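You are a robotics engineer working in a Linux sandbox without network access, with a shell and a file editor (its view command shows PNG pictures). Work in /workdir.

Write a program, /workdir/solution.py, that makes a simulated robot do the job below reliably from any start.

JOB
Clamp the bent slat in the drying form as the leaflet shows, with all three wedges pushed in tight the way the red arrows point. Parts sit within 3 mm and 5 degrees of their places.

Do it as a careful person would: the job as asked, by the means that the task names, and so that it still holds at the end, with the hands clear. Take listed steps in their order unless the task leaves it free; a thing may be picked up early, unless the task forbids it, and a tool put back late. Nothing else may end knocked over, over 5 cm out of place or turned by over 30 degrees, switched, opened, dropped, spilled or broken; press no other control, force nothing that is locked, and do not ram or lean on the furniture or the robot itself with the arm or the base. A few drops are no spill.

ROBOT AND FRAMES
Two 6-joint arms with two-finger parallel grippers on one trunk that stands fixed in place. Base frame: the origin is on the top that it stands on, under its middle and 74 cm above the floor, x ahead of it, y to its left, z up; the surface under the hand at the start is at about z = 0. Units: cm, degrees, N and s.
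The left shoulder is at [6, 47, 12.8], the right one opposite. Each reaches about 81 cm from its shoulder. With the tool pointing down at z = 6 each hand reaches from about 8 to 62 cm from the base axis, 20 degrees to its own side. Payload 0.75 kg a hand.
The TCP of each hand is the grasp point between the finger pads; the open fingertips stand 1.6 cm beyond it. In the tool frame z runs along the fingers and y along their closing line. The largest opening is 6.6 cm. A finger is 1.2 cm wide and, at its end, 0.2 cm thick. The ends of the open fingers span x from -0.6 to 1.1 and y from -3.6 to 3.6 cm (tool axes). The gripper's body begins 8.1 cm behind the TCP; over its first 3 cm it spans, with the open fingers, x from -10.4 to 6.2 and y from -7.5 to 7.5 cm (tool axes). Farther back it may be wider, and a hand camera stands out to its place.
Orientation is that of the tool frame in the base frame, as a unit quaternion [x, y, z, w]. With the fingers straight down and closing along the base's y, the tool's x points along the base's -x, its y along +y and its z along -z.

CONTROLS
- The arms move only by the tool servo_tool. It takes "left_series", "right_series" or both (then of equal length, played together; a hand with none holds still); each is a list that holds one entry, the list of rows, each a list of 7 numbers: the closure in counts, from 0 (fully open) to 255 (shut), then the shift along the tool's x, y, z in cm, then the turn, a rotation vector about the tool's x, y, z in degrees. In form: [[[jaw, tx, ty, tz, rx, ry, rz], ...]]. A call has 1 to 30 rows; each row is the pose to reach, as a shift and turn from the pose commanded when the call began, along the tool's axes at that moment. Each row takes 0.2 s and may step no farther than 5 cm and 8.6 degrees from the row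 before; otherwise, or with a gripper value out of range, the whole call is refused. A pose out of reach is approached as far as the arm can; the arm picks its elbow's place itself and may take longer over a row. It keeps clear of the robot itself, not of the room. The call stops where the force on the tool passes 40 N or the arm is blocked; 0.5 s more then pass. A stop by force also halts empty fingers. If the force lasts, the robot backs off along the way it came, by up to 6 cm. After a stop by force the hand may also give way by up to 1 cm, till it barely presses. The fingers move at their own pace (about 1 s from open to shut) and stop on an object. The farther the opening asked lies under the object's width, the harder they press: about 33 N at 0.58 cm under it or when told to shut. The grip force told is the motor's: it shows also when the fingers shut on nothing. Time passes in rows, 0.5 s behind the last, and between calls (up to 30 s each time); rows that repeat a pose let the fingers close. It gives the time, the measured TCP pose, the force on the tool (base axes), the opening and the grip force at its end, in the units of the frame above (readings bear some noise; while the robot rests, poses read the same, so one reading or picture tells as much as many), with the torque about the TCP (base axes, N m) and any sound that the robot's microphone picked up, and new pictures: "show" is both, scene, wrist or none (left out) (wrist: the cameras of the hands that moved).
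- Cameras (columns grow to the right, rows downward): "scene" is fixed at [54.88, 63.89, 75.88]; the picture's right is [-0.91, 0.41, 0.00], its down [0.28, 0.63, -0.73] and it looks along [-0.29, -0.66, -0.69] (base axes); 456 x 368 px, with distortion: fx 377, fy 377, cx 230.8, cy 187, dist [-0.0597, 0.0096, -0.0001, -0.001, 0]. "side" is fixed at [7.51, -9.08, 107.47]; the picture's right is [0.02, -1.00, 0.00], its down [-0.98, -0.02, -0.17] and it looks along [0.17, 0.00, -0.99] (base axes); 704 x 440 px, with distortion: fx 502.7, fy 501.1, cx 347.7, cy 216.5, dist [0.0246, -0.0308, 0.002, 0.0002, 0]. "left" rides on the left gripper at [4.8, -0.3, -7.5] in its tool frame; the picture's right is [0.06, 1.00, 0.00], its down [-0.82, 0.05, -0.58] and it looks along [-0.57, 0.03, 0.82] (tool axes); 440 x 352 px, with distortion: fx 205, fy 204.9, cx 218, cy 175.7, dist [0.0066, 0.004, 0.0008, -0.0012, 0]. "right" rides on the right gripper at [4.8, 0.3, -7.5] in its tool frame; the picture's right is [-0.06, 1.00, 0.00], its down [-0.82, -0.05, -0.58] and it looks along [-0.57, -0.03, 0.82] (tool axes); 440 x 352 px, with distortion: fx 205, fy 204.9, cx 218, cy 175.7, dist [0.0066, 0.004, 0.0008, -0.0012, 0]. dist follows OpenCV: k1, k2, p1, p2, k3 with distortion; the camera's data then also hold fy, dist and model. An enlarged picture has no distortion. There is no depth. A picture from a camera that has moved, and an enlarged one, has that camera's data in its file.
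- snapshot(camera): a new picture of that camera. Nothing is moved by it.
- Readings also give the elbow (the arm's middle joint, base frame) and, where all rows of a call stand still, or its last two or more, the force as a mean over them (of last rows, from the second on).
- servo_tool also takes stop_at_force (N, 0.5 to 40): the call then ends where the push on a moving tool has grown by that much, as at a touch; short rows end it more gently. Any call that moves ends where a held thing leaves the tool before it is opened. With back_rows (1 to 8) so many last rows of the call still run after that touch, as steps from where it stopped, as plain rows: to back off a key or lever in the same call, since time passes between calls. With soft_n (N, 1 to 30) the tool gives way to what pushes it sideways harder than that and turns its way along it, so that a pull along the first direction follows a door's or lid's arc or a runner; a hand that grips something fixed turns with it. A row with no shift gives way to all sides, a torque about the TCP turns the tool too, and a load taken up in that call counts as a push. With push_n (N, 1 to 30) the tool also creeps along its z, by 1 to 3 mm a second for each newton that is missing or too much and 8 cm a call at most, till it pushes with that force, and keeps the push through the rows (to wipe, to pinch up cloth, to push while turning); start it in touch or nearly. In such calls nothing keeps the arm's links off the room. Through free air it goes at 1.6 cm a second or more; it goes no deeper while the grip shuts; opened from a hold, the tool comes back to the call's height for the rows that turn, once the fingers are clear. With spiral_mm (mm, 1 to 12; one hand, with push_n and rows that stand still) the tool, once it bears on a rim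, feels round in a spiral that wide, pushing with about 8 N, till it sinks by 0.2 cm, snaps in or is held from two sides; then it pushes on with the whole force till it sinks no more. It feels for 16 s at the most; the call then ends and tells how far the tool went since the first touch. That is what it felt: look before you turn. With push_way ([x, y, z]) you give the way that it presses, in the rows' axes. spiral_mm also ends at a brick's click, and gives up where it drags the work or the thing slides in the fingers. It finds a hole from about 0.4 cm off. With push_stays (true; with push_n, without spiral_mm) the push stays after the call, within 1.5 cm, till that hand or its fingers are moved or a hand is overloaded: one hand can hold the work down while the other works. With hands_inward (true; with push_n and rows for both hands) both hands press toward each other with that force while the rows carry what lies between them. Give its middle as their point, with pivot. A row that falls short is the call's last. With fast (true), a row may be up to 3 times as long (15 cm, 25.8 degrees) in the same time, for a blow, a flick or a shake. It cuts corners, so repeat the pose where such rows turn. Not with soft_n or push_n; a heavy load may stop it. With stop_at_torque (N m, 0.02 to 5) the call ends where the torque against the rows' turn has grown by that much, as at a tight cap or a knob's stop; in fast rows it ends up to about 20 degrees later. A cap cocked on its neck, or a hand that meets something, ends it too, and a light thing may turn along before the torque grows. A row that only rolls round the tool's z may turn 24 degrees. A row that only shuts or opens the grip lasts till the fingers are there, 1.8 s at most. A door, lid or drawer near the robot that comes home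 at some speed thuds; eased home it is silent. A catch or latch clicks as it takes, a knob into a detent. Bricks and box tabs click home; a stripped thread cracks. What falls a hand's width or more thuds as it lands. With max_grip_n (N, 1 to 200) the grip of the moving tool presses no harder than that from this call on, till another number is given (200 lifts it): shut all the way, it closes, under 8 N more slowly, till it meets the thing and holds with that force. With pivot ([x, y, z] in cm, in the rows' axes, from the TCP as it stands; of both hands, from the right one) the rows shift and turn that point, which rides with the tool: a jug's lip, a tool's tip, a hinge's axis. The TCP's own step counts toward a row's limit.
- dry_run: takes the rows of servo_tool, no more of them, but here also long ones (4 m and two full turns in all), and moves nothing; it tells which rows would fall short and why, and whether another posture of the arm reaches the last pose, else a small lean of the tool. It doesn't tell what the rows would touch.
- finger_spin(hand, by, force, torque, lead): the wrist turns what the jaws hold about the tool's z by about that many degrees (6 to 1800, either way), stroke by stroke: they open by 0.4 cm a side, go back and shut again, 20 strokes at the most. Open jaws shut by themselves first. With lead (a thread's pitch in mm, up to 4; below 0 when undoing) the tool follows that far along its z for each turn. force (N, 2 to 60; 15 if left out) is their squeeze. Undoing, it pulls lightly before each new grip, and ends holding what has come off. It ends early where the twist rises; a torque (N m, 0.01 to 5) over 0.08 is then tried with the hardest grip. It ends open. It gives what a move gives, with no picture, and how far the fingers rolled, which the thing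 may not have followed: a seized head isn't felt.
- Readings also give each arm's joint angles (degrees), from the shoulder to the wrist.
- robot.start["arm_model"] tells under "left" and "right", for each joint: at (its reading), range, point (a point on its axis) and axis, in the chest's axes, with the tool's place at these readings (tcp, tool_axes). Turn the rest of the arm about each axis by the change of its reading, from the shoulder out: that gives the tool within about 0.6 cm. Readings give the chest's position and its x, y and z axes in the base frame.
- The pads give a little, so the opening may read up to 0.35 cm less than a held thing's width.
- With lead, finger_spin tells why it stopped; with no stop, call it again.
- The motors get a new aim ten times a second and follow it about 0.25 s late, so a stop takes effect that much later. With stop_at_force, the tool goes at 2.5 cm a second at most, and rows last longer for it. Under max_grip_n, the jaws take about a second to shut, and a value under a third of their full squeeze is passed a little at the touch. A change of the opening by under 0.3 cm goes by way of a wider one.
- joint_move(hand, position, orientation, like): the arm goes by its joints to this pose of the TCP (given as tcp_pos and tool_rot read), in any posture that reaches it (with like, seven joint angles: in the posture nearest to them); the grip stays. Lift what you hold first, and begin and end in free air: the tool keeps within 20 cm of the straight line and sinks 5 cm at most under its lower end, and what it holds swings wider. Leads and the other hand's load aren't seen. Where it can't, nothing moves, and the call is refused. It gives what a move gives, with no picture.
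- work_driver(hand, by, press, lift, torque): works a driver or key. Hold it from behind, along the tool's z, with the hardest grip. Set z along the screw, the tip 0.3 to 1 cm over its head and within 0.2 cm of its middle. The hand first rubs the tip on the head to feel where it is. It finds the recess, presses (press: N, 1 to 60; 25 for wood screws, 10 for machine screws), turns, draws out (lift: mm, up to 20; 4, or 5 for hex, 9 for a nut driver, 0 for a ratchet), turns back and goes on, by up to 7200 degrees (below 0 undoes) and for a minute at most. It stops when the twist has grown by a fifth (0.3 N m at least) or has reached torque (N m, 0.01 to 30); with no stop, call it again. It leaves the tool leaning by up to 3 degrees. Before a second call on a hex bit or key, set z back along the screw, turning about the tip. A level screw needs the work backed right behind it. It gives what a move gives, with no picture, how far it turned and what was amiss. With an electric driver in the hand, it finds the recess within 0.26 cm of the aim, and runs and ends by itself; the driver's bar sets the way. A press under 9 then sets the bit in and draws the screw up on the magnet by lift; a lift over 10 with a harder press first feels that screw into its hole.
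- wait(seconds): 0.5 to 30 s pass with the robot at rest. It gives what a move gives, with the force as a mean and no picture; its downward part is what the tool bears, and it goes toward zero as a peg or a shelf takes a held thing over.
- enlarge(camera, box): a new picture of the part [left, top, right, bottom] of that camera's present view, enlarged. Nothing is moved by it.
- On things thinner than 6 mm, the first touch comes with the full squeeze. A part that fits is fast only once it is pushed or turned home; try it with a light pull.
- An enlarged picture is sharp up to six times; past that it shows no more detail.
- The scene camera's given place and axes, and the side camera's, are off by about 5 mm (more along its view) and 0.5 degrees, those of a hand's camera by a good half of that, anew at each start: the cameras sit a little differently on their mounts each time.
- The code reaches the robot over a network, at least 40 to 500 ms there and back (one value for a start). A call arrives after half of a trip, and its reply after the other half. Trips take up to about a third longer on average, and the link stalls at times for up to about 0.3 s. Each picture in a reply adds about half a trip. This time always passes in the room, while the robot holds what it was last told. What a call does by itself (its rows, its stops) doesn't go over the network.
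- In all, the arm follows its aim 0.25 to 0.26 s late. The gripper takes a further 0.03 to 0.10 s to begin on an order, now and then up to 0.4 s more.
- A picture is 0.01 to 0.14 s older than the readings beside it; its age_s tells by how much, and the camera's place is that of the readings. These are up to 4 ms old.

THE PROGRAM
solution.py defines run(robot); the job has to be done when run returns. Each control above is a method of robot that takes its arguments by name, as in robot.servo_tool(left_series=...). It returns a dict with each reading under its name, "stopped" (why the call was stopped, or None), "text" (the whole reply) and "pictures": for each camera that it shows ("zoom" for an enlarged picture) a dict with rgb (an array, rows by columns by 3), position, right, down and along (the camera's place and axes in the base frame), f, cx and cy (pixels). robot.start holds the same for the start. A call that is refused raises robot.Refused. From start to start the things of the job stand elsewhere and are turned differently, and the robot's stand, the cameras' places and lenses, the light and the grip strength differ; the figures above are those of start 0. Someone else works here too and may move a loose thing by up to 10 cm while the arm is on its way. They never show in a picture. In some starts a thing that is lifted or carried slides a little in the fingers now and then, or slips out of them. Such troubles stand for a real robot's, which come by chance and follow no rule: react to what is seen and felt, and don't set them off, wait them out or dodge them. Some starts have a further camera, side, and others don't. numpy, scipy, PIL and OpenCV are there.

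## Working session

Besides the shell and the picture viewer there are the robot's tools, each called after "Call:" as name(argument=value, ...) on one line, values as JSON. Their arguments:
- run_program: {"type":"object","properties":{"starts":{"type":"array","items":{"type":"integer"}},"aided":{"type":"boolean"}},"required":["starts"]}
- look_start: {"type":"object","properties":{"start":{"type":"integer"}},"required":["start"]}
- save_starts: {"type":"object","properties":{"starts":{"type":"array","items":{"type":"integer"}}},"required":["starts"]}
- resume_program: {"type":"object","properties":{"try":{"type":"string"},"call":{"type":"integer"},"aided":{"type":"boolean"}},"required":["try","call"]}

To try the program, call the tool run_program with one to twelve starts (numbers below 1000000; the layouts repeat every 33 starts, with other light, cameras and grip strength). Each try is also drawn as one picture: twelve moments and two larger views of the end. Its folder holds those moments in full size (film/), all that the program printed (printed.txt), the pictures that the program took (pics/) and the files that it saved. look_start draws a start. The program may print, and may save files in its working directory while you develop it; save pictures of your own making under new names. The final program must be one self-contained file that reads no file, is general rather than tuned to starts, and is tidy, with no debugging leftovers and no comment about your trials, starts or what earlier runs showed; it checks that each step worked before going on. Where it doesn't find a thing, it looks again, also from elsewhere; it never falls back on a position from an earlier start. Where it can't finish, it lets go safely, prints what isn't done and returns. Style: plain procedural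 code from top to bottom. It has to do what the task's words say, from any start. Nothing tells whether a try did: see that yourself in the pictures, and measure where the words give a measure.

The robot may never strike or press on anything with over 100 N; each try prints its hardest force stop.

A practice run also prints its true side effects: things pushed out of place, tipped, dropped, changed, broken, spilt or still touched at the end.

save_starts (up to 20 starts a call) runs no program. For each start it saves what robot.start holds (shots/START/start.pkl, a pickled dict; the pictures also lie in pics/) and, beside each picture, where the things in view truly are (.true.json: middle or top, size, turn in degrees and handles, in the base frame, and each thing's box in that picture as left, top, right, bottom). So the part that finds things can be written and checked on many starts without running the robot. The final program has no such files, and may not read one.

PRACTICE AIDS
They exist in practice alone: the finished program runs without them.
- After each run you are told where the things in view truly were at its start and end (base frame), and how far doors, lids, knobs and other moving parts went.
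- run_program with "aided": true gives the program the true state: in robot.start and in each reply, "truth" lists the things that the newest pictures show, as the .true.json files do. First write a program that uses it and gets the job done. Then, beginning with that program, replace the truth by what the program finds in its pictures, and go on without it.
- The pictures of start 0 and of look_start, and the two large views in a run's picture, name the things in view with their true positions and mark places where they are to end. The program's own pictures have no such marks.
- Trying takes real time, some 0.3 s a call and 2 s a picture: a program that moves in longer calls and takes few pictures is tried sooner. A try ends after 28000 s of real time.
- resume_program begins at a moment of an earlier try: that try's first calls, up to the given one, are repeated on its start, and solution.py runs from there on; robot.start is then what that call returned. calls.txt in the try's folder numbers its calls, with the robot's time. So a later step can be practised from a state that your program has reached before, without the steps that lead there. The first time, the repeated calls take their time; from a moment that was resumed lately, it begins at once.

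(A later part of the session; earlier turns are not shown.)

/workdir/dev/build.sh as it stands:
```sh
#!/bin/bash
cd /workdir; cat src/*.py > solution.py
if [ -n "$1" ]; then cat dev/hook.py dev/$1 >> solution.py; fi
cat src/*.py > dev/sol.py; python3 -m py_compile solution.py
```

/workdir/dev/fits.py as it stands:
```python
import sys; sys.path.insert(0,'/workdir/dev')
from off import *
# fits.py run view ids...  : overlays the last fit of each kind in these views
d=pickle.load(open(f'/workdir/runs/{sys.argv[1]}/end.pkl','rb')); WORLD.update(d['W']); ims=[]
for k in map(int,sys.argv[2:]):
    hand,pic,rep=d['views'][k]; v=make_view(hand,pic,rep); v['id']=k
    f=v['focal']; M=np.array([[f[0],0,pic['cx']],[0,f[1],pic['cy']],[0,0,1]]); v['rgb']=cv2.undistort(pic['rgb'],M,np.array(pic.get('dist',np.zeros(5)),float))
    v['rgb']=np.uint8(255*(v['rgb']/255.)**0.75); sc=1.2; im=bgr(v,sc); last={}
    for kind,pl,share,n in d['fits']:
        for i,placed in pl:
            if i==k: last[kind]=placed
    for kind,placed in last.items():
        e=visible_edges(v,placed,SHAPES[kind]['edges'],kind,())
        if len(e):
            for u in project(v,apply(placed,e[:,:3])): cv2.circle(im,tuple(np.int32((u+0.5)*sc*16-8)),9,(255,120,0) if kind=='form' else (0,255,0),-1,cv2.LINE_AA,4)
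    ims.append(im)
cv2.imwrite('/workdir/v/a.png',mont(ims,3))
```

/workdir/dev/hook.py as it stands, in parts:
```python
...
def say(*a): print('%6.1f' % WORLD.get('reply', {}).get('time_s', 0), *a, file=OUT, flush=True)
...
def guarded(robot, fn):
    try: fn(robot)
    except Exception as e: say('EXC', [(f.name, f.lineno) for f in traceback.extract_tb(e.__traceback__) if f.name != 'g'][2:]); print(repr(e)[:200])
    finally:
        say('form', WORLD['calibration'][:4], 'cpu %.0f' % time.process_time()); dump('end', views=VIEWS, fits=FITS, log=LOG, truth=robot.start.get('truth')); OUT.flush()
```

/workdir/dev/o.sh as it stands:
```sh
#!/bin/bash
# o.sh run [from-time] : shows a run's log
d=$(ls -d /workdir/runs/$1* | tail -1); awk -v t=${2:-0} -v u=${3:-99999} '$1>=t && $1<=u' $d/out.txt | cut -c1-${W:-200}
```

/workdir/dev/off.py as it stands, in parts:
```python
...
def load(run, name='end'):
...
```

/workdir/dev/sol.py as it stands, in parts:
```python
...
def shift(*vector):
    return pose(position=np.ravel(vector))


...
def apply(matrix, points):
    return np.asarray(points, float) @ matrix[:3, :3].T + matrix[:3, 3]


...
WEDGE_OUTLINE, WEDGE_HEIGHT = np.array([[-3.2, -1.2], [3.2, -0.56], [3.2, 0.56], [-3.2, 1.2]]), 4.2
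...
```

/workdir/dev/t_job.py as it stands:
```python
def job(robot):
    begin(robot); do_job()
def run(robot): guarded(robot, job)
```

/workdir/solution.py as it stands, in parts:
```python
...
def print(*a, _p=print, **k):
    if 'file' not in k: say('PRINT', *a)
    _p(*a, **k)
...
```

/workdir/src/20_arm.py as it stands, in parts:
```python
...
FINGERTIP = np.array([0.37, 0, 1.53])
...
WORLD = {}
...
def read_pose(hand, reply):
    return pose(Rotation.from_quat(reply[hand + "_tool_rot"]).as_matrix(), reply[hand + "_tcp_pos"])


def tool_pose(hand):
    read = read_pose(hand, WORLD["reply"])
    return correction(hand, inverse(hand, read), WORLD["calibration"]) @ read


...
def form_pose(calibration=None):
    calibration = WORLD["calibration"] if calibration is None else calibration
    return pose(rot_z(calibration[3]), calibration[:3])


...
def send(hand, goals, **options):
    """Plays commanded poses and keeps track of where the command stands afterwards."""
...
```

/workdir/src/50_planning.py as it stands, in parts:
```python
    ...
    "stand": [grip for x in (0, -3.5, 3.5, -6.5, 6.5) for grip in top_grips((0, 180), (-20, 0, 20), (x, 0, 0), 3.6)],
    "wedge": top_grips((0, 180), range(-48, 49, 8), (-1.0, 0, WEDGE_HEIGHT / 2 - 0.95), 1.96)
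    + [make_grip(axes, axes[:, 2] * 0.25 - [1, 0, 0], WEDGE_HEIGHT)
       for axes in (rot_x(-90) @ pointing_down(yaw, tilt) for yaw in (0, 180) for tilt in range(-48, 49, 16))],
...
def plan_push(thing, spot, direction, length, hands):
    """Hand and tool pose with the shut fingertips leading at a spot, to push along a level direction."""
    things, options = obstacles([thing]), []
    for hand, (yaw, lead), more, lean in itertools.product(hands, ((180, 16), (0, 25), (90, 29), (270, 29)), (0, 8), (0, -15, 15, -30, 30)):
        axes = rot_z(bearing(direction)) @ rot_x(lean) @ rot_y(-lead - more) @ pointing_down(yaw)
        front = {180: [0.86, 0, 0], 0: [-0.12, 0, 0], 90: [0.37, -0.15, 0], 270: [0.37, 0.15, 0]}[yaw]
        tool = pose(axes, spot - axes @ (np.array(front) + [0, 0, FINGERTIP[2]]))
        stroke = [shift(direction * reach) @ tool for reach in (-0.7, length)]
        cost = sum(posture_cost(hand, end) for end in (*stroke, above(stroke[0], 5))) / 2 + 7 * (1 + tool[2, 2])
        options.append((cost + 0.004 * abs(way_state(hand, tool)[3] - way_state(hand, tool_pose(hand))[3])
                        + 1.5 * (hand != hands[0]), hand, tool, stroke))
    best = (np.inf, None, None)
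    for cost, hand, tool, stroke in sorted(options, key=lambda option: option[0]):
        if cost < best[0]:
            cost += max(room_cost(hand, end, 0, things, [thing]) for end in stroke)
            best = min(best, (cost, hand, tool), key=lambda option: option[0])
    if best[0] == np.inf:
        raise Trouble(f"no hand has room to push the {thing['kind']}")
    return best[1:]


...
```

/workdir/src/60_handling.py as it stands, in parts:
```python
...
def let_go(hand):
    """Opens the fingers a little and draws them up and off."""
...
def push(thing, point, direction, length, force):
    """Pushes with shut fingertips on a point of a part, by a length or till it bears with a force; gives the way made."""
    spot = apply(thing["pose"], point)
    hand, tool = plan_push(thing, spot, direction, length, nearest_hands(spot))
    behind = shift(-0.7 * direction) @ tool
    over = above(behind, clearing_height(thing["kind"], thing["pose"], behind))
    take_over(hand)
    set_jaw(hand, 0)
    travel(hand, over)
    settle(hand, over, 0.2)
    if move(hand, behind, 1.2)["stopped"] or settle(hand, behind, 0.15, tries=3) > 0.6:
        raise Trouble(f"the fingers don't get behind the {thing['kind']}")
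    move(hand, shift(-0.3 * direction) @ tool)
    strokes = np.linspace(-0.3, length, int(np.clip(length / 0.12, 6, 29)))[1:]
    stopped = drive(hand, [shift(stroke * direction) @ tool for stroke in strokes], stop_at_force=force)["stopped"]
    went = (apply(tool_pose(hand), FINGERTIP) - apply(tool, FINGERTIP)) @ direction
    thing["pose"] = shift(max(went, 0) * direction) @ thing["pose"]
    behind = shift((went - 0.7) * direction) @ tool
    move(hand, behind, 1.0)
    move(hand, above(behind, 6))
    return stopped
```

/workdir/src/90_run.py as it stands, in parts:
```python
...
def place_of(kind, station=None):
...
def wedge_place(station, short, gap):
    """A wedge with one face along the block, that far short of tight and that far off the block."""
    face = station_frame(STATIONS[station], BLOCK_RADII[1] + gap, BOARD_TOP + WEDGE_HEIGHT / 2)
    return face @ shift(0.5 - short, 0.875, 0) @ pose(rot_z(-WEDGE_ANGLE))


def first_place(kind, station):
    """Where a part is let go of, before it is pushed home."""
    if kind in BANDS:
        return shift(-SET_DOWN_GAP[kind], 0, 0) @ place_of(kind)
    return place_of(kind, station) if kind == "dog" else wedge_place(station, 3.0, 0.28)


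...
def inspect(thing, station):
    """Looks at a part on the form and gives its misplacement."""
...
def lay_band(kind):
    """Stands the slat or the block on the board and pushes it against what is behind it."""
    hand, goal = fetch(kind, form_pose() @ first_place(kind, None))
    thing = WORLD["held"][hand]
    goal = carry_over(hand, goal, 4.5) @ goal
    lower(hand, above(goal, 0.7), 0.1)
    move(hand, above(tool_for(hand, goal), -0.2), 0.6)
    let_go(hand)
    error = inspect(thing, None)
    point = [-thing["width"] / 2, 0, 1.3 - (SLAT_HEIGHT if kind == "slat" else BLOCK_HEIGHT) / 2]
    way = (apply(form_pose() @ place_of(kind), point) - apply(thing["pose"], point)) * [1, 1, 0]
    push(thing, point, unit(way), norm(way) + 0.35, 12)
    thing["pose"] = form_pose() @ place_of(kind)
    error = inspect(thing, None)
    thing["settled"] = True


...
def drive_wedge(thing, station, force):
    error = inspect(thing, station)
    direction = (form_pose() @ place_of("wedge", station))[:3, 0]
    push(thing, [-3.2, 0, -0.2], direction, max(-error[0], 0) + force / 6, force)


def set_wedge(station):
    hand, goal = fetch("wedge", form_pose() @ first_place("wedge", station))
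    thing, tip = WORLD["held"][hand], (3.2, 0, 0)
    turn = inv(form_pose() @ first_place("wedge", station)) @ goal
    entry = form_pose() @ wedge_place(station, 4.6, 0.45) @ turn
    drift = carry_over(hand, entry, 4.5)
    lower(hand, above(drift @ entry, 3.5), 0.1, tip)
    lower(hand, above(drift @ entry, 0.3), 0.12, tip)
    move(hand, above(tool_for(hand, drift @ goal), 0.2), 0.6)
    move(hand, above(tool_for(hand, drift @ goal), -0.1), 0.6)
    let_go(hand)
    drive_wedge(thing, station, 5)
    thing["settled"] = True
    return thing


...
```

Call:
run_program(starts=[7,8,9], aided=true)

```text
start 7: the program ran to its end; ended at 537 s after 284 calls; force stops 0; side effects: none; picture: runs/014_start7/film.png
truly, at the start (base frame, cm): bent slat middle [36.0, 22.5, 2.6], turned -173.0 degrees; curved clamping block middle [43.6, 38.8, 1.5], turned -17.0 degrees; bench dog middle [24.5, -15.8, 3.8], turned -104.0 degrees; wedge middle [37.9, -42.3, 2.1], turned 67.0 degrees; bench dog middle [48.6, -4.6, 3.8], turned -50.0 degrees; wedge middle [18.5, -25.0, 2.1], turned -156.0 degrees; bench dog middle [19.1, -11.2, 3.8], turned -174.0 degrees; wedge middle [28.3, -37.3, 2.1], turned 153.0 degrees; dog stand middle [35.0, -25.0, 1.3], turned -90.0 degrees; leaflet middle [62.7, -1.5, 13.3], turned -90.0 degrees
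truly, at the end (base frame, cm): bent slat middle [36.5, -1.4, 5.4], turned -90.0 degrees; curved clamping block middle [35.0, -1.3, 4.3], turned -90.0 degrees; bench dog middle [29.3, -1.3, 4.6], turned 146.0 degrees; wedge middle [37.9, -42.3, 2.1], turned 67.0 degrees; bench dog middle [31.0, -12.5, 4.6], turned -79.0 degrees; wedge middle [31.2, -4.1, 4.9], turned -96.0 degrees; bench dog middle [31.1, 10.0, 4.6], turned -98.0 degrees; wedge middle [33.2, 9.4, 4.9], turned -114.0 degrees; dog stand middle [35.0, -25.0, 1.3], turned -90.0 degrees; leaflet middle [62.7, -1.5, 13.3], turned -90.0 degrees; wide splat middle [31.2, 64.7, 1.0], turned -1.0 degrees; narrow slat middle [22.5, 64.7, 1.0], turned 2.0 degrees; narrow slat middle [39.7, 64.7, 1.0], turned -3.0 degrees; round peg middle [47.0, 64.0, 2.3], turned -90.0 degrees; peg stand middle [47.0, 66.5, 0.9], turned -90.0 degrees; round peg middle [47.0, 69.0, 2.3], turned -90.0 degrees
Trouble('no hand has room to push the wedge')

start 8: the program ran to its end; ended at 551 s after 286 calls; force stops 0; side effects: none; picture: runs/014_start8/film.png
truly, at the start (base frame, cm): bent slat middle [37.5, 19.6, 2.6], turned 11.0 degrees; curved clamping block middle [37.0, 35.1, 1.5], turned -19.0 degrees; bench dog middle [19.2, -24.9, 3.8], turned -172.0 degrees; wedge middle [46.8, -28.7, 2.1], turned -88.0 degrees; bench dog middle [21.3, 1.9, 3.8], turned 103.0 degrees; wedge middle [28.0, -32.0, 2.1], turned 32.0 degrees; bench dog middle [53.4, -36.4, 3.8], turned 121.0 degrees; wedge middle [23.8, -41.6, 2.1], turned -59.0 degrees; dog stand middle [35.0, -25.0, 1.3], turned -90.0 degrees; leaflet middle [62.7, -1.5, 13.3], turned -90.0 degrees
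truly, at the end (base frame, cm): bent slat middle [36.5, -1.4, 5.4], turned -90.0 degrees; curved clamping block middle [35.0, -1.5, 4.3], turned -90.0 degrees; bench dog middle [29.3, -1.3, 4.6], turned -146.0 degrees; wedge middle [33.2, 9.5, 4.9], turned -114.0 degrees; bench dog middle [31.1, 10.0, 4.6], turned 124.0 degrees; wedge middle [28.0, -32.0, 2.1], turned 32.0 degrees; bench dog middle [31.0, -12.5, 4.6], turned 79.0 degrees; wedge middle [31.1, -4.0, 4.9], turned -95.0 degrees; dog stand middle [35.0, -25.0, 1.3], turned -90.0 degrees; leaflet middle [62.7, -1.5, 13.3], turned -90.0 degrees; wide splat middle [31.2, 64.7, 1.0], turned -1.0 degrees; narrow slat middle [22.5, 64.7, 1.0], turned 2.0 degrees; narrow slat middle [39.7, 64.7, 1.0], turned -3.0 degrees; round peg middle [47.0, 64.0, 2.3], turned -90.0 degrees; peg stand middle [47.0, 66.5, 0.9], turned -90.0 degrees
Trouble('no hand has room to push the wedge')

start 9: the program ran to its end; ended at 473 s after 286 calls; force stops 0; side effects: none; picture: runs/014_start9/film.png
truly, at the start (base frame, cm): bent slat middle [46.1, 22.9, 2.6], turned -176.0 degrees; curved clamping block middle [38.1, 43.4, 1.5], turned -12.0 degrees; bench dog middle [15.8, -22.2, 3.8], turned 95.0 degrees; wedge middle [59.6, -35.4, 2.1], turned 140.0 degrees; bench dog middle [18.4, 2.6, 3.8], turned 147.0 degrees; wedge middle [35.9, -37.2, 2.1], turned 53.0 degrees; bench dog middle [18.5, -35.4, 3.8], turned 84.0 degrees; wedge middle [51.1, -30.0, 2.1], turned -44.0 degrees; dog stand middle [35.0, -25.0, 1.3], turned -90.0 degrees; leaflet middle [62.1, -3.2, 13.3], turned -89.0 degrees
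truly, at the end (base frame, cm): bent slat middle [36.5, -1.5, 5.4], turned -90.0 degrees; curved clamping block middle [35.0, -1.6, 4.3], turned -90.0 degrees; bench dog middle [29.3, -1.3, 4.6], turned -147.0 degrees; wedge middle [59.6, -35.4, 2.1], turned 140.0 degrees; bench dog middle [31.1, 10.0, 4.6], turned -165.0 degrees; wedge middle [33.2, 9.6, 5.0], turned -114.0 degrees; bench dog middle [31.0, -12.5, 4.6], turned -43.0 degrees; wedge middle [31.3, -4.1, 4.9], turned -95.0 degrees; dog stand middle [35.0, -25.0, 1.3], turned -90.0 degrees; leaflet middle [62.1, -3.2, 13.3], turned -89.0 degrees; wide splat middle [31.2, 64.7, 1.0], turned -1.0 degrees; narrow slat middle [22.5, 64.7, 1.0], turned 2.0 degrees; narrow slat middle [39.7, 64.7, 1.0], turned -3.0 degrees; peg stand middle [47.0, 66.5, 0.9], turned -90.0 degrees
Trouble('no hand has room to push the wedge')
```

```bash
cd /workdir && W=150 dev/o.sh 014_start7 240 | grep -v "plan \|form v"; for s in 8 9; do W=150 dev/o.sh 014_start$s | grep "ERROR\|send\|settle\|False\|PRINT"; done
```

```text
 241.8    lies block True v[30] share 0.94 n 171 change [-0.11 -0.02 -0.01  0.08 -1.05  0.11]
 241.8  ERROR block None [-0.11 -0.02 -0.01  0.08 -1.05  0.11]
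 241.8  PICK dog left [ 19.23 -11.15   6.44] yaw 97.7 tilt 23.9 -> [31.04  9.98  7.13] yaw -179.5 tilt 24.0
 256.6    lies dog True v[32] share 1.00 n 69 change [-0.09  0.03 -0.11 -0.07 -0.02  1.45]
 261.4    lies dog True v[34] share 0.99 n 69 change [ 0.04  0.04 -0.03 -0.08  0.03  1.04]
 269.9     settle left left 0.23 [-0.    0.14 -0.33] in 4.3 s
 273.4  pick dog True opening 2.27
 279.7    in hand v[36] share 0.98 n 49 change [-0.07  0.06  0.1  -0.31  0.65  0.18] opening 2.27
 283.4    in hand v[38] share 0.98 n 49 change [ 0.01  0.02  0.08 -0.17  0.05  0.02] opening 2.27
 286.3     glide 1.4 [ 0.02  0.04 -0.04]
 287.8     glide 0.9 [ 0.01 -0.01  0.05]
 289.2     glide 0.4 [-0.03  0.04  0.1 ]
 290.8     glide -0.2 [ 0.   -0.   -0.02]
 292.4     glide -0.8 [ 0.04  0.04 -0.01]
 293.8     glide -1.3 [ 0.09  0.02 -0.06]
 293.8  let go left [-3.64 11.48  5.2 ] yaw -0.2 tilt 0.4 F [1.1, 0.2, 2.6]
 303.2    lies dog True v[40] share 0.80 n 44 change [-0.28 -0.04 -0.17 -0.58 -1.27 -1.31]
 303.2  ERROR dog 0 [-0.11  0.04  0.47 -0.17 -1.38 -1.51]
 303.2  PICK dog right [ 24.49 -15.74   6.34] yaw -11.6 tilt 11.8 -> [29.41 -1.05  7.11] yaw -119.5 tilt 12.0
 321.7    lies dog True v[42] share 1.00 n 64 change [ 0.08  0.06 -0.07  0.06 -0.03 -0.36]
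 326.4    lies dog True v[44] share 1.00 n 61 change [-0.01 -0.    0.02  0.04  0.02 -0.13]
 333.9  pick dog True opening 2.25
 340.7    in hand v[46] share 1.00 n 46 change [-0.07 -0.07 -0.05  0.45  0.73 -0.3 ] opening 2.25
 344.6    in hand v[48] share 1.00 n 46 change [ 0.08 -0.    0.05 -0.04  0.19  0.07] opening 2.25
 347.3     glide 1.4 [0.02 0.02 0.09]
 348.9     glide 0.9 [ 0.15 -0.1  -0.04]
 350.4     glide 0.4 [ 0.05 -0.01 -0.07]
 351.7     glide -0.2 [-0.02  0.08  0.09]
 353.3     glide -0.8 [-0.05 -0.03 -0.  ]
 354.8     glide -1.3 [ 0.03  0.02 -0.04]
 354.8  let go right [-5.56  0.31  5.24] yaw 59.6 tilt 0.4 F [-0.3, 0.3, 0.9]
 363.1    lies dog True v[50] share 0.74 n 43 change [-0.3   0.09 -0.25  0.01 -2.32 -0.49]
 363.1  ERROR dog 1 [-0.13 -0.15  0.44  0.94 -2.36 59.13]
 363.1  PICK dog right [48.5  -4.41  6.45] yaw -137.5 tilt 24.2 -> [ 31.06 -12.36   7.13] yaw -179.5 tilt 24.0
 369.9    lies dog True v[52] share 0.97 n 67 change [-0.16 -0.01 -0.1  -0.02 -0.09 -2.07]
 374.8    lies dog True v[54] share 0.96 n 66 change [-0.03 -0.02 -0.05  0.03 -0.11 -0.33]
 386.5  pick dog True opening 2.27
 390.5    in hand v[56] share 0.98 n 51 change [-0.24 -0.06 -0.03 -0.54  0.64 -0.11] opening 2.27
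 394.2    in hand v[58] share 0.98 n 50 change [-0.02  0.01  0.04 -0.31 -0.04  0.28] opening 2.27
 396.9     glide 1.4 [ 0.01  0.08 -0.07]
 398.3     glide 0.9 [-0.04  0.01 -0.03]
 399.7     glide 0.4 [-0.05 -0.04  0.16]
 401.3     glide -0.2 [ 0.01 -0.05 -0.09]
 402.7     glide -0.8 [ 0.09 -0.01 -0.  ]
 404.1     glide -1.3 [ 0.09 -0.04 -0.09]
 404.1  let go right [ -3.77 -10.94   5.2 ] yaw 0.1 tilt 0.2 F [0.9, -0.2, 2.9]
 413.2    lies dog True v[60] share 0.95 n 52 change [-0.25 -0.01 -0.17  0.19 -1.05  1.51]
 413.2  ERROR dog 2 [-0.04 -0.03  0.47  0.08 -1.16  1.61]
 413.2  PICK wedge right [ 27.43 -36.56   4.72] yaw 153.6 tilt 23.9 -> [31.56  5.63  7.42] yaw -113.2 tilt 24.0
 422.7    lies wedge True v[62] share 1.00 n 90 change [ 0.17 -0.   -0.04 -0.12 -0.09 -0.6 ]
 427.4    lies wedge True v[64] share 1.00 n 90 change [ 0.05 -0.01 -0.02 -0.08 -0.07 -0.06]
 435.9  pick wedge True opening 1.98
 442.4    in hand v[66] share 1.00 n 75 change [ 0.14 -0.07 -0.02  0.85 -0.48 -0.07] opening 1.98
 457.4  let go right [-2.7   8.37  4.88] yaw 66.3 tilt 0.5 F [-1.5, -1.8, 0.0]
 465.8    lies wedge True v[68] share 1.00 n 90 change [-0.1   0.17 -0.09 -0.1  -0.49 -1.02]
 465.8  ERROR wedge 0 [-2.94  0.06 -0.06 -0.43 -0.82 -0.98]
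 465.8  push wedge right [30.1   3.44  5.71] yaw -106.4 tilt 28.9 length 3.77
 482.8     send right {'stop_at_force': 5} moved [ 1.21  2.9  -0.12] F [1.4, 2.7, 1.6] stopped in row 23 (right hand): the force on the tool changed b
 486.3  PICK wedge right [ 18.18 -25.27   4.65] yaw -155.2 tilt 0.2 -> [31.19 -4.56  7.41] yaw -95.2 tilt 0.0
 496.6    lies wedge True v[70] share 1.00 n 90 change [ 0.09  0.02 -0.   -0.    0.01 -0.51]
 501.3    lies wedge True v[72] share 1.00 n 90 change [ 0.05 -0.04 -0.02  0.   -0.02 -0.01]
 509.7  pick wedge True opening 1.94
 515.4    in hand v[74] share 1.00 n 76 change [ 0.12 -0.04  0.07  0.17  1.   -0.77] opening 1.94
 526.9  let go right [-3.66 -2.5   4.76] yaw 84.2 tilt 0.2 F [-1.8, -4.8, 1.6]
 536.0    lies wedge True v[76] share 1.00 n 90 change [ 0.02  0.11 -0.   -0.28 -0.83 -0.12]
 536.0  ERROR wedge 1 [-2.99 -0.01 -0.09 -0.27 -0.64 -0.16]
 536.0 EXC [('do_job', 1708), ('set_wedge', 1671), ('drive_wedge', 1657), ('push', 1541), ('plan_push', 1286)]
 536.0 PRINT Trouble('no hand has room to push the wedge')
 536.0 form [34.99 -1.4  -0.12  0.48] cpu 81
 117.4    lies slat False v[21] share 0.28 n 26 change [-0. -0.  0.  0. -0. -0.]
 131.5  pick slat False opening 6.64
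 185.3  ERROR slat None [-1.47  0.13  0.15 -0.29  0.26 -0.22]
 199.3     send left {'stop_at_force': 12} moved [ 1.42 -0.49 -0.19] F [-4.8, 6.6, 0.2]  []
 207.7  ERROR slat None [-0.02  0.12  0.08 -0.01  0.33 -0.42]
 247.9  ERROR block None [-3.19 -0.1  -0.19 -0.32 -0.21 -0.  ]
 266.6     send left {'stop_at_force': 12} moved [ 3.31 -0.19 -0.24] F [-3.6, 6.8, -0.6]  []
 274.4  ERROR block None [-0.05 -0.02 -0.15 -0.01 -0.46  0.06]
 323.7  ERROR dog 0 [-0.16  0.05  0.71  0.45 -1.39  0.54]
 375.8  ERROR dog 1 [-0.12 -0.04  0.36  1.28 -1.66 56.86]
 424.9  ERROR dog 2 [-0.11  0.01  0.47 -0.53 -1.01  1.17]
 473.5  ERROR wedge 0 [-2.92  0.02 -0.12 -0.33 -0.48 -0.14]
 491.5     send right {'stop_at_force': 5} moved [1.25 2.97 0.13] F [0.9, 2.0, 0.1] stopped in row 24 (right hand): the force on the tool changed by a
 549.9  ERROR wedge 1 [-2.89  0.06 -0.07 -0.28 -0.59  0.23]
 549.9 PRINT Trouble('no hand has room to push the wedge')
 137.5  ERROR slat None [-1.61 -0.05  0.22 -0.12  0.1   0.09]
 148.4     settle left left 0.18 [ 0.17 -0.06 -0.03] in 1.6 s
 156.5     send left {'stop_at_force': 12} moved [ 1.97 -0.18 -0.06] F [-4.4, 6.9, 0.4]  []
 167.9  ERROR slat None [-0.01  0.03  0.   -0.02  0.21 -0.25]
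 207.5  ERROR block None [-3.03  0.05 -0.12 -0.03 -0.44 -1.01]
 213.9     settle left left 0.15 [0.14 0.01 0.08] in 1.7 s
 223.3     send left {'stop_at_force': 12} moved [ 3.14 -0.48 -0.17] F [-3.6, 5.3, 0.0]  []
 230.0  ERROR block None [-0.12  0.16 -0.01 -0.05 -0.76 -0.31]
 274.4  ERROR dog 0 [-0.16  0.03  0.7   0.7  -1.36 -0.33]
 321.4  ERROR dog 1 [-0.2  -0.21  0.54  0.95 -2.89 60.53]
 361.6  ERROR dog 2 [-0.15 -0.04  0.74  0.3  -2.14  0.76]
 410.1  ERROR wedge 0 [-2.92 -0.04 -0.09 -0.44 -0.81 -1.16]
 416.3     settle right left 0.19 [-0.01 -0.18 -0.01] in 0.0 s
 424.4     send right {'stop_at_force': 5} moved [ 1.17  2.77 -0.46] F [1.8, 4.2, 0.8] stopped in row 23 (right hand): the force on the tool changed b
 472.2  ERROR wedge 1 [-3.02 -0.1  -0.1  -0.14 -0.6   0.36]
 472.2 PRINT Trouble('no hand has room to push the wedge')
```

```bash
cd /workdir && python3 - <<'E'
def sub(path, old, new, count=1):
    s=open(path).read(); assert old in s, (path, old); open(path,'w').write(s.replace(old,new,count))
r='src/90_run.py'
sub(r,'wedge_place(station, 3.0, 0.28)','wedge_place(station, 2.0, 0.19)')
sub(r,'wedge_place(station, 4.6, 0.45)','wedge_place(station, 4.4, 0.42)')
sub(r,'''    let_go(hand)
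    error = inspect(thing, station)
    thing["settled"] = True


def drive''','''    let_go(hand)
    thing["pose"] = form_pose() @ place_of("dog", station)
    error = inspect(thing, station)
    thing["settled"] = True


def drive''')
sub(r,'drive_wedge(thing, station, 5)','drive_wedge(thing, station, 8)')
p='src/50_planning.py'
sub(p,'(-1.0, 0, WEDGE_HEIGHT / 2 - 0.95), 1.96)','(-1.7, 0, WEDGE_HEIGHT / 2 - 0.95), 2.12)')
sub(p,'axes[:, 2] * 0.25 - [1, 0, 0]','axes[:, 2] * 0.25 - [1.5, 0, 0]')
sub(p,'for reach in (-0.7, length)]','for reach in (-0.6, length)]')
h='src/60_handling.py'
sub(h,'behind = shift(-0.7 * direction) @ tool','behind = shift(-0.6 * direction) @ tool')
sub(h,'shift((went - 0.7) * direction)','shift((went - 0.6) * direction)')
E
dev/build.sh t_job.py; W=220 dev/o.sh 014_start8 0 140 | grep -v plan
```

```text
  92.0   search stand [2, 6, 7, 8] ['[ 34.91 -25.16   1.02] yaw 0.3 tilt 0.5 t0.77'] cpu 2.9
  92.0   search slat [2, 6, 7, 8] ['[37.69 17.88  2.42] yaw 101.1 tilt 0.2 t0.62'] cpu 1.9
  92.0   search block [2, 6, 7, 8] ['[36.16 33.56  1.04] yaw 70.0 tilt 0.4 t0.67'] cpu 2.1
  92.0   search wedge [2, 6, 7, 8] ['[ 46.74 -28.8    1.78] yaw 92.4 tilt 0.3 t0.81', '[ 27.92 -32.21   1.86] yaw -147.9 tilt 0.2 t0.77', '[ 23.77 -41.76   2.08] yaw 121.4 tilt 0.1 t0.61'] cpu 3.4
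  92.0   search dog [2, 6, 7, 8] ['[21.13  1.79  3.61] yaw 111.0 tilt 0.1 t0.67', '[ 53.52 -36.48   3.54] yaw 80.3 tilt 0.1 t0.62', '[ 19.08 -25.07   3.72] yaw -131.9 tilt 0.1 t0.56'] cpu 4.6
  92.0  PICK slat left [36.97 17.74  4.06] yaw 11.1 tilt 14.1 -> [33.14 -0.87  6.66] yaw -89.8 tilt 14.0
 117.4    lies slat False v[21] share 0.28 n 26 change [-0. -0.  0.  0. -0. -0.]
 131.5   search slat [22, 23] ['[39.39 22.67  2.31] yaw 101.4 tilt 0.3 t0.50'] cpu 1.3
 131.5  pick slat False opening 6.64
 131.5  PICK slat left [38.68 22.53  3.96] yaw 11.4 tilt 13.7 -> [33.14 -0.87  6.66] yaw -89.8 tilt 14.0
```

Call:
run_program(starts=[7,6], aided=true)

```text
start 7: the program ran to its end; ended at 135 s after 54 calls; force stops 0; side effects: none; picture: runs/015_start7/film.png
truly, at the start (base frame, cm): bent slat middle [36.0, 22.5, 2.6], turned -173.0 degrees; curved clamping block middle [43.6, 38.8, 1.5], turned -17.0 degrees; bench dog middle [24.5, -15.8, 3.8], turned -104.0 degrees; wedge middle [37.9, -42.3, 2.1], turned 67.0 degrees; bench dog middle [48.6, -4.6, 3.8], turned -50.0 degrees; wedge middle [18.5, -25.0, 2.1], turned -156.0 degrees; bench dog middle [19.1, -11.2, 3.8], turned -174.0 degrees; wedge middle [28.3, -37.3, 2.1], turned 153.0 degrees; dog stand middle [35.0, -25.0, 1.3], turned -90.0 degrees; leaflet middle [62.7, -1.5, 13.3], turned -90.0 degrees
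truly, at the end (base frame, cm): bent slat middle [35.6, 22.6, 2.6], turned -173.0 degrees; curved clamping block middle [43.6, 38.8, 1.5], turned -17.0 degrees; bench dog middle [24.5, -15.8, 3.8], turned -104.0 degrees; wedge middle [37.9, -42.3, 2.1], turned 67.0 degrees; bench dog middle [48.6, -4.6, 3.8], turned -50.0 degrees; wedge middle [18.5, -25.0, 2.1], turned -156.0 degrees; bench dog middle [19.1, -11.2, 3.8], turned -174.0 degrees; wedge middle [28.3, -37.3, 2.1], turned 153.0 degrees; dog stand middle [35.0, -25.0, 1.3], turned -90.0 degrees; leaflet middle [62.7, -1.5, 13.3], turned -90.0 degrees; narrow slat middle [39.7, 64.7, 1.0], turned -3.0 degrees; wide splat middle [31.2, 64.7, 1.0], turned -1.0 degrees; round peg middle [47.0, 64.0, 2.3], turned -90.0 degrees; narrow slat middle [22.5, 64.7, 1.0], turned 2.0 degrees; peg stand middle [47.0, 66.5, 0.9], turned -90.0 degrees
Trouble("the slat isn't in the fingers")

start 6: the program ran to its end; ended at 696 s after 358 calls; force stops 0; side effects: none; picture: runs/015_start6/film.png
truly, at the start (base frame, cm): bent slat middle [33.6, 21.4, 2.6], turned -8.0 degrees; curved clamping block middle [33.6, 40.9, 1.5], turned 28.0 degrees; bench dog middle [47.3, -42.2, 3.8], turned 176.0 degrees; wedge middle [30.0, -40.8, 2.1], turned -171.0 degrees; bench dog middle [13.0, -24.0, 3.8], turned 69.0 degrees; wedge middle [52.9, -30.8, 2.1], turned 24.0 degrees; bench dog middle [48.5, -3.6, 3.8], turned 40.0 degrees; wedge middle [49.1, -13.7, 2.1], turned -103.0 degrees; dog stand middle [35.0, -25.0, 1.3], turned -90.0 degrees; leaflet middle [62.7, -1.5, 13.3], turned -90.0 degrees
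truly, at the end (base frame, cm): bent slat middle [36.5, -1.3, 5.4], turned -90.0 degrees; curved clamping block middle [35.0, -1.3, 4.3], turned -90.0 degrees; bench dog middle [29.2, -1.2, 4.6], turned 124.0 degrees; wedge middle [33.2, 9.6, 5.0], turned -114.0 degrees; bench dog middle [31.1, 10.0, 4.6], turned 145.0 degrees; wedge middle [32.9, -11.4, 5.0], turned -78.0 degrees; bench dog middle [30.8, -12.4, 4.7], turned -1.0 degrees; wedge middle [31.4, -0.9, 5.0], turned -96.0 degrees; leaflet middle [62.7, -1.5, 13.3], turned -90.0 degrees; dog stand middle [35.0, -25.0, 1.3], turned -90.0 degrees; wide splat middle [31.2, 64.7, 1.0], turned -1.0 degrees; narrow slat middle [22.5, 64.7, 1.0], turned 2.0 degrees; narrow slat middle [39.7, 64.7, 1.0], turned -3.0 degrees; round peg middle [47.0, 64.0, 2.3], turned -90.0 degrees; peg stand middle [47.0, 66.5, 0.9], turned -90.0 degrees
Trouble('no hand has room to push the wedge')
```

```bash
cd /workdir && W=190 dev/o.sh 015_start7 90 | grep -v "plan \|search"; W=170 dev/o.sh 015_start6 | grep "ERROR\|send\|settle\|False\|PRINT\|push\|EXC"; python3 dev/fits.py 015_start7 21 22
```

```text
  94.3  PICK slat left [36.16 24.3   4.31] yaw -172.6 tilt 14.0 -> [33.37 -0.66  6.73] yaw -89.5 tilt 14.0
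 123.2    lies slat True v[21] share 0.91 n 87 change [-0.   -0.05  0.03  0.01 -0.01  0.4 ]
 127.5    lies slat True v[22] share 0.95 n 92 change [-0.05 -0.   -0.03 -0.05  0.01  0.04]
 134.7 EXC [('do_job', 1705), ('lay_band', 1625), ('fetch', 1601), ('pick_up', 1466), ('check_hold', 1473)]
 134.7 PRINT Trouble("the slat isn't in the fingers")
 134.7 form [34.98 -1.38 -0.12  0.52] cpu 40
 129.7    lies slat False v[22] share 0.05 n 5 change [ 0. -0. -0.  0.  0. -0.]
 143.9  pick slat False opening 6.6
 198.7  ERROR slat None [-1.49  0.51  0.19 -0.26 -0.08 -0.4 ]
 198.7  push slat left [31.64 -0.75  5.43] yaw 161.1 tilt 25.0 length 1.92
 210.9     settle left left 0.26 [ 0.04 -0.24 -0.01] in 2.8 s
 215.9     send left {'stop_at_force': 12} moved [ 1.53 -0.93 -0.02] F [-5.6, 8.0, 1.3]  []
 223.5  ERROR slat None [-0.    0.25 -0.03  0.01 -0.17 -0.67]
 273.0  ERROR block None [-3.01  0.19 -0.13  0.43 -0.44  0.25]
 273.0  push block left [28.1  -0.94  5.07] yaw -176.5 tilt 28.9 length 3.37
 288.1     send left {'stop_at_force': 12} moved [ 3.02 -0.6  -0.07] F [-3.7, 5.8, 0.0]  []
 295.9  ERROR block None [-0.16 -0.07  0.08 -0.01 -0.81  0.17]
 348.6  ERROR dog 0 [ 0.07  0.16 -0.06 -0.13  0.24 -0.97]
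 401.4  ERROR dog 1 [ 0.07  0.18 -0.05 -0.01  0.29 -0.76]
 446.7  ERROR dog 2 [ 0.03  0.   -0.08 -0.11 -0.47 -0.52]
 494.8  ERROR wedge 0 [-2.02  0.   -0.09 -0.11 -0.53  0.11]
 494.8  push wedge right [29.77  4.3   5.55] yaw -100.5 tilt 38.3 length 3.35
 511.4     send right {'stop_at_force': 8} moved [ 0.96  2.1  -0.27] F [1.6, 3.1, 0.8] stopped in row 19 (right hand): the force on the tool changed by as much as was ask
 565.1  ERROR wedge 1 [-1.97 -0.02  0.02 -0.19  0.37 -0.63]
 565.1  push wedge right [30.32 -7.39  5.79] yaw 84.4 tilt 16.0 length 3.30
 580.1     send right {'stop_at_force': 8} moved [ 0.69  2.3  -0.12] F [0.3, 1.1, -0.6] stopped in row 22 (right hand): the force on the tool changed by as much as was as
 583.5   plan wedge [ 52.32 -30.79   1.86] cost 9.5 right 16 False cpu 3.1
 666.1  ERROR wedge 2 [-1.92 -0.06 -0.04 -0.14  0.24 -0.02]
 666.1  push wedge right [ 33.54 -17.53   5.66] yaw -68.1 tilt 35.9 length 3.25
 683.5     send right {'stop_at_force': 8} moved [ 0.45  2.2  -0.1 ] F [-1.5, -9.4, 2.1]  []
 694.7  ERROR wedge 0 [ 0.21  0.15 -0.04 -0.59  0.6   0.04]
 694.7 EXC [('do_job', 1711), ('drive_wedge', 1658), ('push', 1541), ('plan_push', 1286)]
 694.7 PRINT Trouble('no hand has room to push the wedge')
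```

View /workdir/runs/015_start6/film.png

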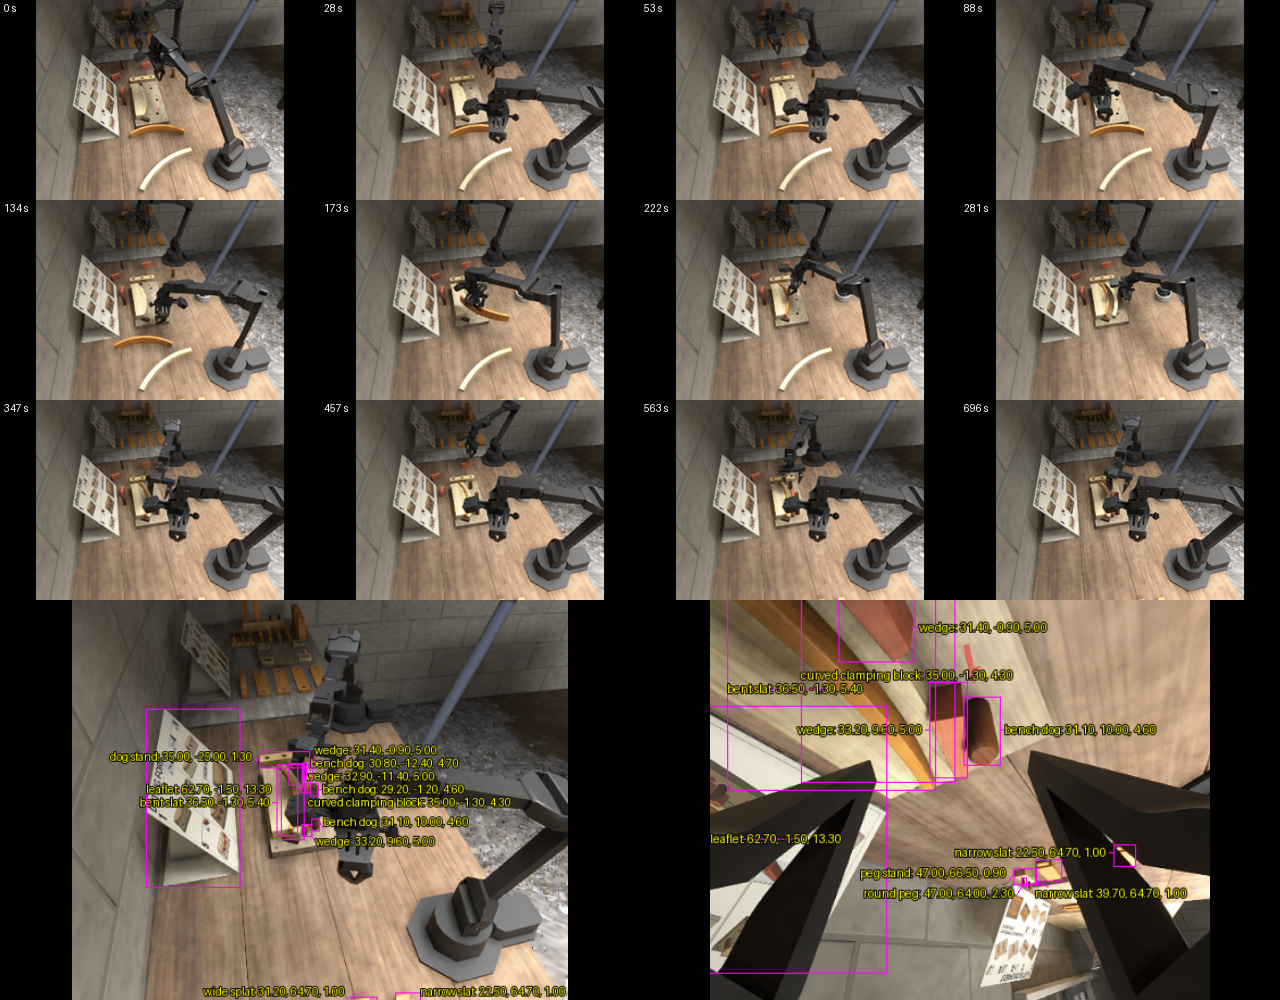

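```bash
cd /workdir && tail -6 runs/015_start7/calls.txt; sed -n 1460,1468p runs/015_start7/solution.py; python3 - <<'E'
import pickle
d=pickle.load(open('runs/015_start7/end.pkl','rb')); print(d['W']['reply']['text'][-900:])
E
grep -n " 6[6-9][0-9]\.[0-9] s" runs/015_start6/calls.txt | tr '\n' ';' | sed 's/ s servo_tool//g'
```

```text
49 127.5 s servo_tool
50 127.8 s snapshot
51 130.0 s servo_tool
52 131.1 s servo_tool
53 132.9 s servo_tool
54 134.7 s servo_tool
    set_jaw(hand, 0)
    thing["pose"] = thing["pose"] @ twin
    thing["in_hand"] = twist(offset * [1, 0, 1, 0, 1, 0]) @ inv(grip["pose"])
    thing["width"], thing["settled"], WORLD["held"][hand] = grip["width"], False, thing
    check_hold(hand)
    move(hand, above(tool_pose(hand), 3.5), 1.5)
    check_hold(hand)
    return True

time_s: 134.7
left_tcp_pos: [35.86, 24.25, 6.91]
left_tool_rot: [-0.05, 0.992, 0.003, -0.118]
left_contact_force: [-1.0, -1.0, -2.8]
left_ft_torque: [-0.07, -0.1, -0.03]
left_grip_width: 0.0
left_grasp_force: 10.3
left_joint angles: [33.2, 17.0, 0.0, 99.6, 8.0, 74.7, 36.1]
left_elbow: [18.21, 39.32, 39.66]
right_tcp_pos: [29.26, -42.46, 28.42]
right_tool_rot: [-0.178, 0.984, -0.007, -0.002]
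right_contact_force: [0.0, 0.0, 0.2]
right_ft_torque: [0.0, -0.03, -0.04]
right_grip_width: 6.61
right_grasp_force: 0.1
right_joint angles: [11.8, -22.0, 0.0, 101.4, -0.9, 100.9, -8.9]
right_elbow: [0.57, -48.25, 42.69]
left joints allow a turn about the tool's z of: [210.0, -130.0]
chest position: [-0.01, 0.0, 12.8]
chest axes: [[1.0, 0.0, 0.0], [0.0, 1.0, 0.0], [0.0, 0.0, 1.0]]
341:341 660.4;342:342 662.8;343:343 664.7;344:344 666.1;345:345 666.3 s snapshot;346:346 666.8 s enlarge;347:347 670.1;348:348 673.4;349:349 675.4;350:350 676.4;351:351 677.5;352:352 683.5;353:353 685.0;354:354 686.9;355:355 689.3;356:356 694.7;357:357 694.9 s snapshot;358:358 695.4 s enlarge;
```

```bash
cd /workdir && cat > dev/t_force.py <<'E'
def job(robot):
    d = pickle.load(open('/workdir/runs/015_start6/end.pkl', 'rb'))
    WORLD.update(d['W']); WORLD.update(robot=robot, reply=robot.start, held={})
    hand = 'right'; arm = WORLD['arms'][hand]; arm['command'] = read_pose(hand, robot.start); arm['jaw'] = 0
    frame = form_pose() @ place_of('wedge', 2); direction = frame[:3, 0]
    def show(tag):
        T = WORLD['reply'].get('truth', [])
        say(tag, apply(inv(frame) @ tool_pose(hand), FINGERTIP), 'F', np.array(WORLD['reply'][hand + '_contact_force']) @ frame[:3, :3],
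            [(t['name'][:7], t['centre'], t['yaw'], t.get('tilt')) for t in T if t['name'] in ('bench dog', 'wedge') and t['centre'][1] < -8], [t['centre'][1] for t in T if t['name'].endswith('block')])
    for k in range(14):
        r = send(hand, [shift(direction * s) @ arm['command'] for s in ((0.15, 0.3, 0.3, 0.3) if k else (0.5, 1, 1.5, 1.8, 1.8))], show='both'); show('push')
        if r['stopped'] or norm(r[hand + '_contact_force']) > 30: break
    send(hand, [shift(-direction * s) @ arm['command'] for s in (1, 2, 3, 3, 3)], show='both'); show('back')
    WORLD['reply'] = robot.wait(seconds=20); send(hand, [arm['command']], show='both'); show('later')
def run(robot): guarded(robot, job)
E
dev/build.sh t_force.py
```

```text
(no output)
```

Call:
resume_program(try="015_start6", call=351, aided=true)

```text
start 6: the program ran to its end; ended at 720 s after 16 calls; force stops 0; side effects: df wedge2 is still touched; picture: runs/016_start6/film.png
truly, at the start (base frame, cm): bent slat middle [33.6, 21.4, 2.6], turned -8.0 degrees; curved clamping block middle [33.6, 40.9, 1.5], turned 28.0 degrees; bench dog middle [47.3, -42.2, 3.8], turned 176.0 degrees; wedge middle [30.0, -40.8, 2.1], turned -171.0 degrees; bench dog middle [13.0, -24.0, 3.8], turned 69.0 degrees; wedge middle [52.9, -30.8, 2.1], turned 24.0 degrees; bench dog middle [48.5, -3.6, 3.8], turned 40.0 degrees; wedge middle [49.1, -13.7, 2.1], turned -103.0 degrees; dog stand middle [35.0, -25.0, 1.3], turned -90.0 degrees; leaflet middle [62.7, -1.5, 13.3], turned -90.0 degrees
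truly, at the end (base frame, cm): bent slat middle [36.5, -1.3, 5.4], turned -90.0 degrees; curved clamping block middle [35.0, -1.4, 4.3], turned -90.0 degrees; bench dog middle [29.2, -1.2, 4.6], turned 123.0 degrees; wedge middle [33.2, 9.5, 4.9], turned -114.0 degrees; bench dog middle [31.1, 10.0, 4.6], turned 144.0 degrees; wedge middle [32.8, -11.2, 5.2], turned -78.0 degrees; bench dog middle [30.8, -12.6, 4.7], turned -5.0 degrees; wedge middle [31.4, -1.1, 4.9], turned -96.0 degrees; dog stand middle [35.0, -25.0, 1.3], turned -90.0 degrees; leaflet middle [62.7, -1.5, 13.3], turned -90.0 degrees; wide splat middle [31.2, 64.7, 1.0], turned -1.0 degrees; narrow slat middle [22.5, 64.7, 1.0], turned 2.0 degrees; narrow slat middle [39.7, 64.7, 1.0], turned -3.0 degrees; peg stand middle [47.0, 66.5, 0.9], turned -90.0 degrees
```

```bash
cd /workdir && dev/o.sh 016 | grep -v "    send"
```

```text
 674.4 push [-4.14 -0.05 -0.67] F [-2.39  3.08  0.7 ] [('wedge', [33.0, -11.8, 4.9], -78.0, 0), ('bench d', [31.0, -12.4, 4.6], -17.0, 0)] [-1.4]
 676.3 push [-4.06 -0.15 -0.68] F [-4.58  2.44  1.1 ] [('wedge', [33.0, -11.8, 4.9], -78.0, 0), ('bench d', [30.9, -12.4, 4.6], -15.0, 0)] [-1.4]
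 678.1 push [-3.98 -0.23 -0.72] F [-3.62  1.71  1.2 ] [('wedge', [32.9, -11.7, 4.9], -78.0, 1), ('bench d', [30.9, -12.4, 4.6], -13.0, 1)] [-1.4]
 680.0 push [-3.9  -0.38 -0.75] F [-5.99  2.54  1.3 ] [('wedge', [32.9, -11.6, 5.0], -78.0, 1), ('bench d', [30.9, -12.4, 4.6], -11.0, 1)] [-1.4]
 681.8 push [-3.86 -0.49 -0.75] F [-7.65  3.42  0.8 ] [('wedge', [32.9, -11.6, 5.0], -78.0, 1), ('bench d', [30.9, -12.4, 4.6], -10.0, 2)] [-1.4]
 683.6 push [-3.78 -0.58 -0.83] F [-7.99  2.78  0.9 ] [('wedge', [32.9, -11.5, 5.0], -78.0, 2), ('bench d', [30.9, -12.4, 4.6], -8.0, 2)] [-1.4]
 685.5 push [-3.72 -0.74 -0.86] F [-9.4   2.88  1.6 ] [('wedge', [32.9, -11.4, 5.0], -78.0, 2), ('bench d', [30.8, -12.4, 4.7], -6.0, 3)] [-1.4]
 687.2 push [-3.67 -0.95 -0.84] F [-10.25   2.76   1.8 ] [('wedge', [32.8, -11.4, 5.0], -78.0, 2), ('bench d', [30.8, -12.4, 4.7], -4.0, 3)] [-1.4]
 689.1 push [-3.55 -1.07 -0.94] F [-11.33   2.49   1.8 ] [('wedge', [32.8, -11.3, 5.1], -78.0, 3), ('bench d', [30.8, -12.4, 4.7], -2.0, 4)] [-1.4]
 690.9 push [-3.49 -1.18 -0.96] F [-11.84   3.42   2.  ] [('wedge', [32.8, -11.2, 5.1], -78.0, 3), ('bench d', [30.8, -12.4, 4.7], -1.0, 4)] [-1.4]
 692.7 push [-3.43 -1.21 -0.98] F [-16.53   9.57   4.3 ] [('wedge', [32.8, -11.1, 5.1], -78.0, 3), ('bench d', [30.8, -12.4, 4.7], 1.0, 4)] [-1.4]
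 694.4 push [-3.38 -1.2  -1.  ] F [-20.45  12.27   7.1 ] [('wedge', [32.8, -11.1, 5.1], -78.0, 3), ('bench d', [30.8, -12.5, 4.7], 2.0, 4)] [-1.3]
 696.2 push [-3.37 -1.21 -1.  ] F [-25.19  16.79  10.7 ] [('wedge', [32.8, -11.1, 5.1], -78.0, 3), ('bench d', [30.8, -12.5, 4.7], 2.0, 5)] [-1.3]
 698.2 back [-3.39 -0.16 -1.22] F [ 1.56 -4.54 -2.8 ] [('wedge', [32.7, -11.1, 5.1], -78.0, 4), ('bench d', [30.8, -12.5, 4.7], 1.0, 5)] [-1.3]
 720.1 later [-3.55 -0.09 -1.08] F [-0.68 -1.69 -1.  ] [('wedge', [32.8, -11.2, 5.2], -78.0, 5), ('bench d', [30.8, -12.6, 4.7], -5.0, 5)] [-1.4]
 720.1 form [34.44 -1.5  -0.14  0.08] cpu 2
```

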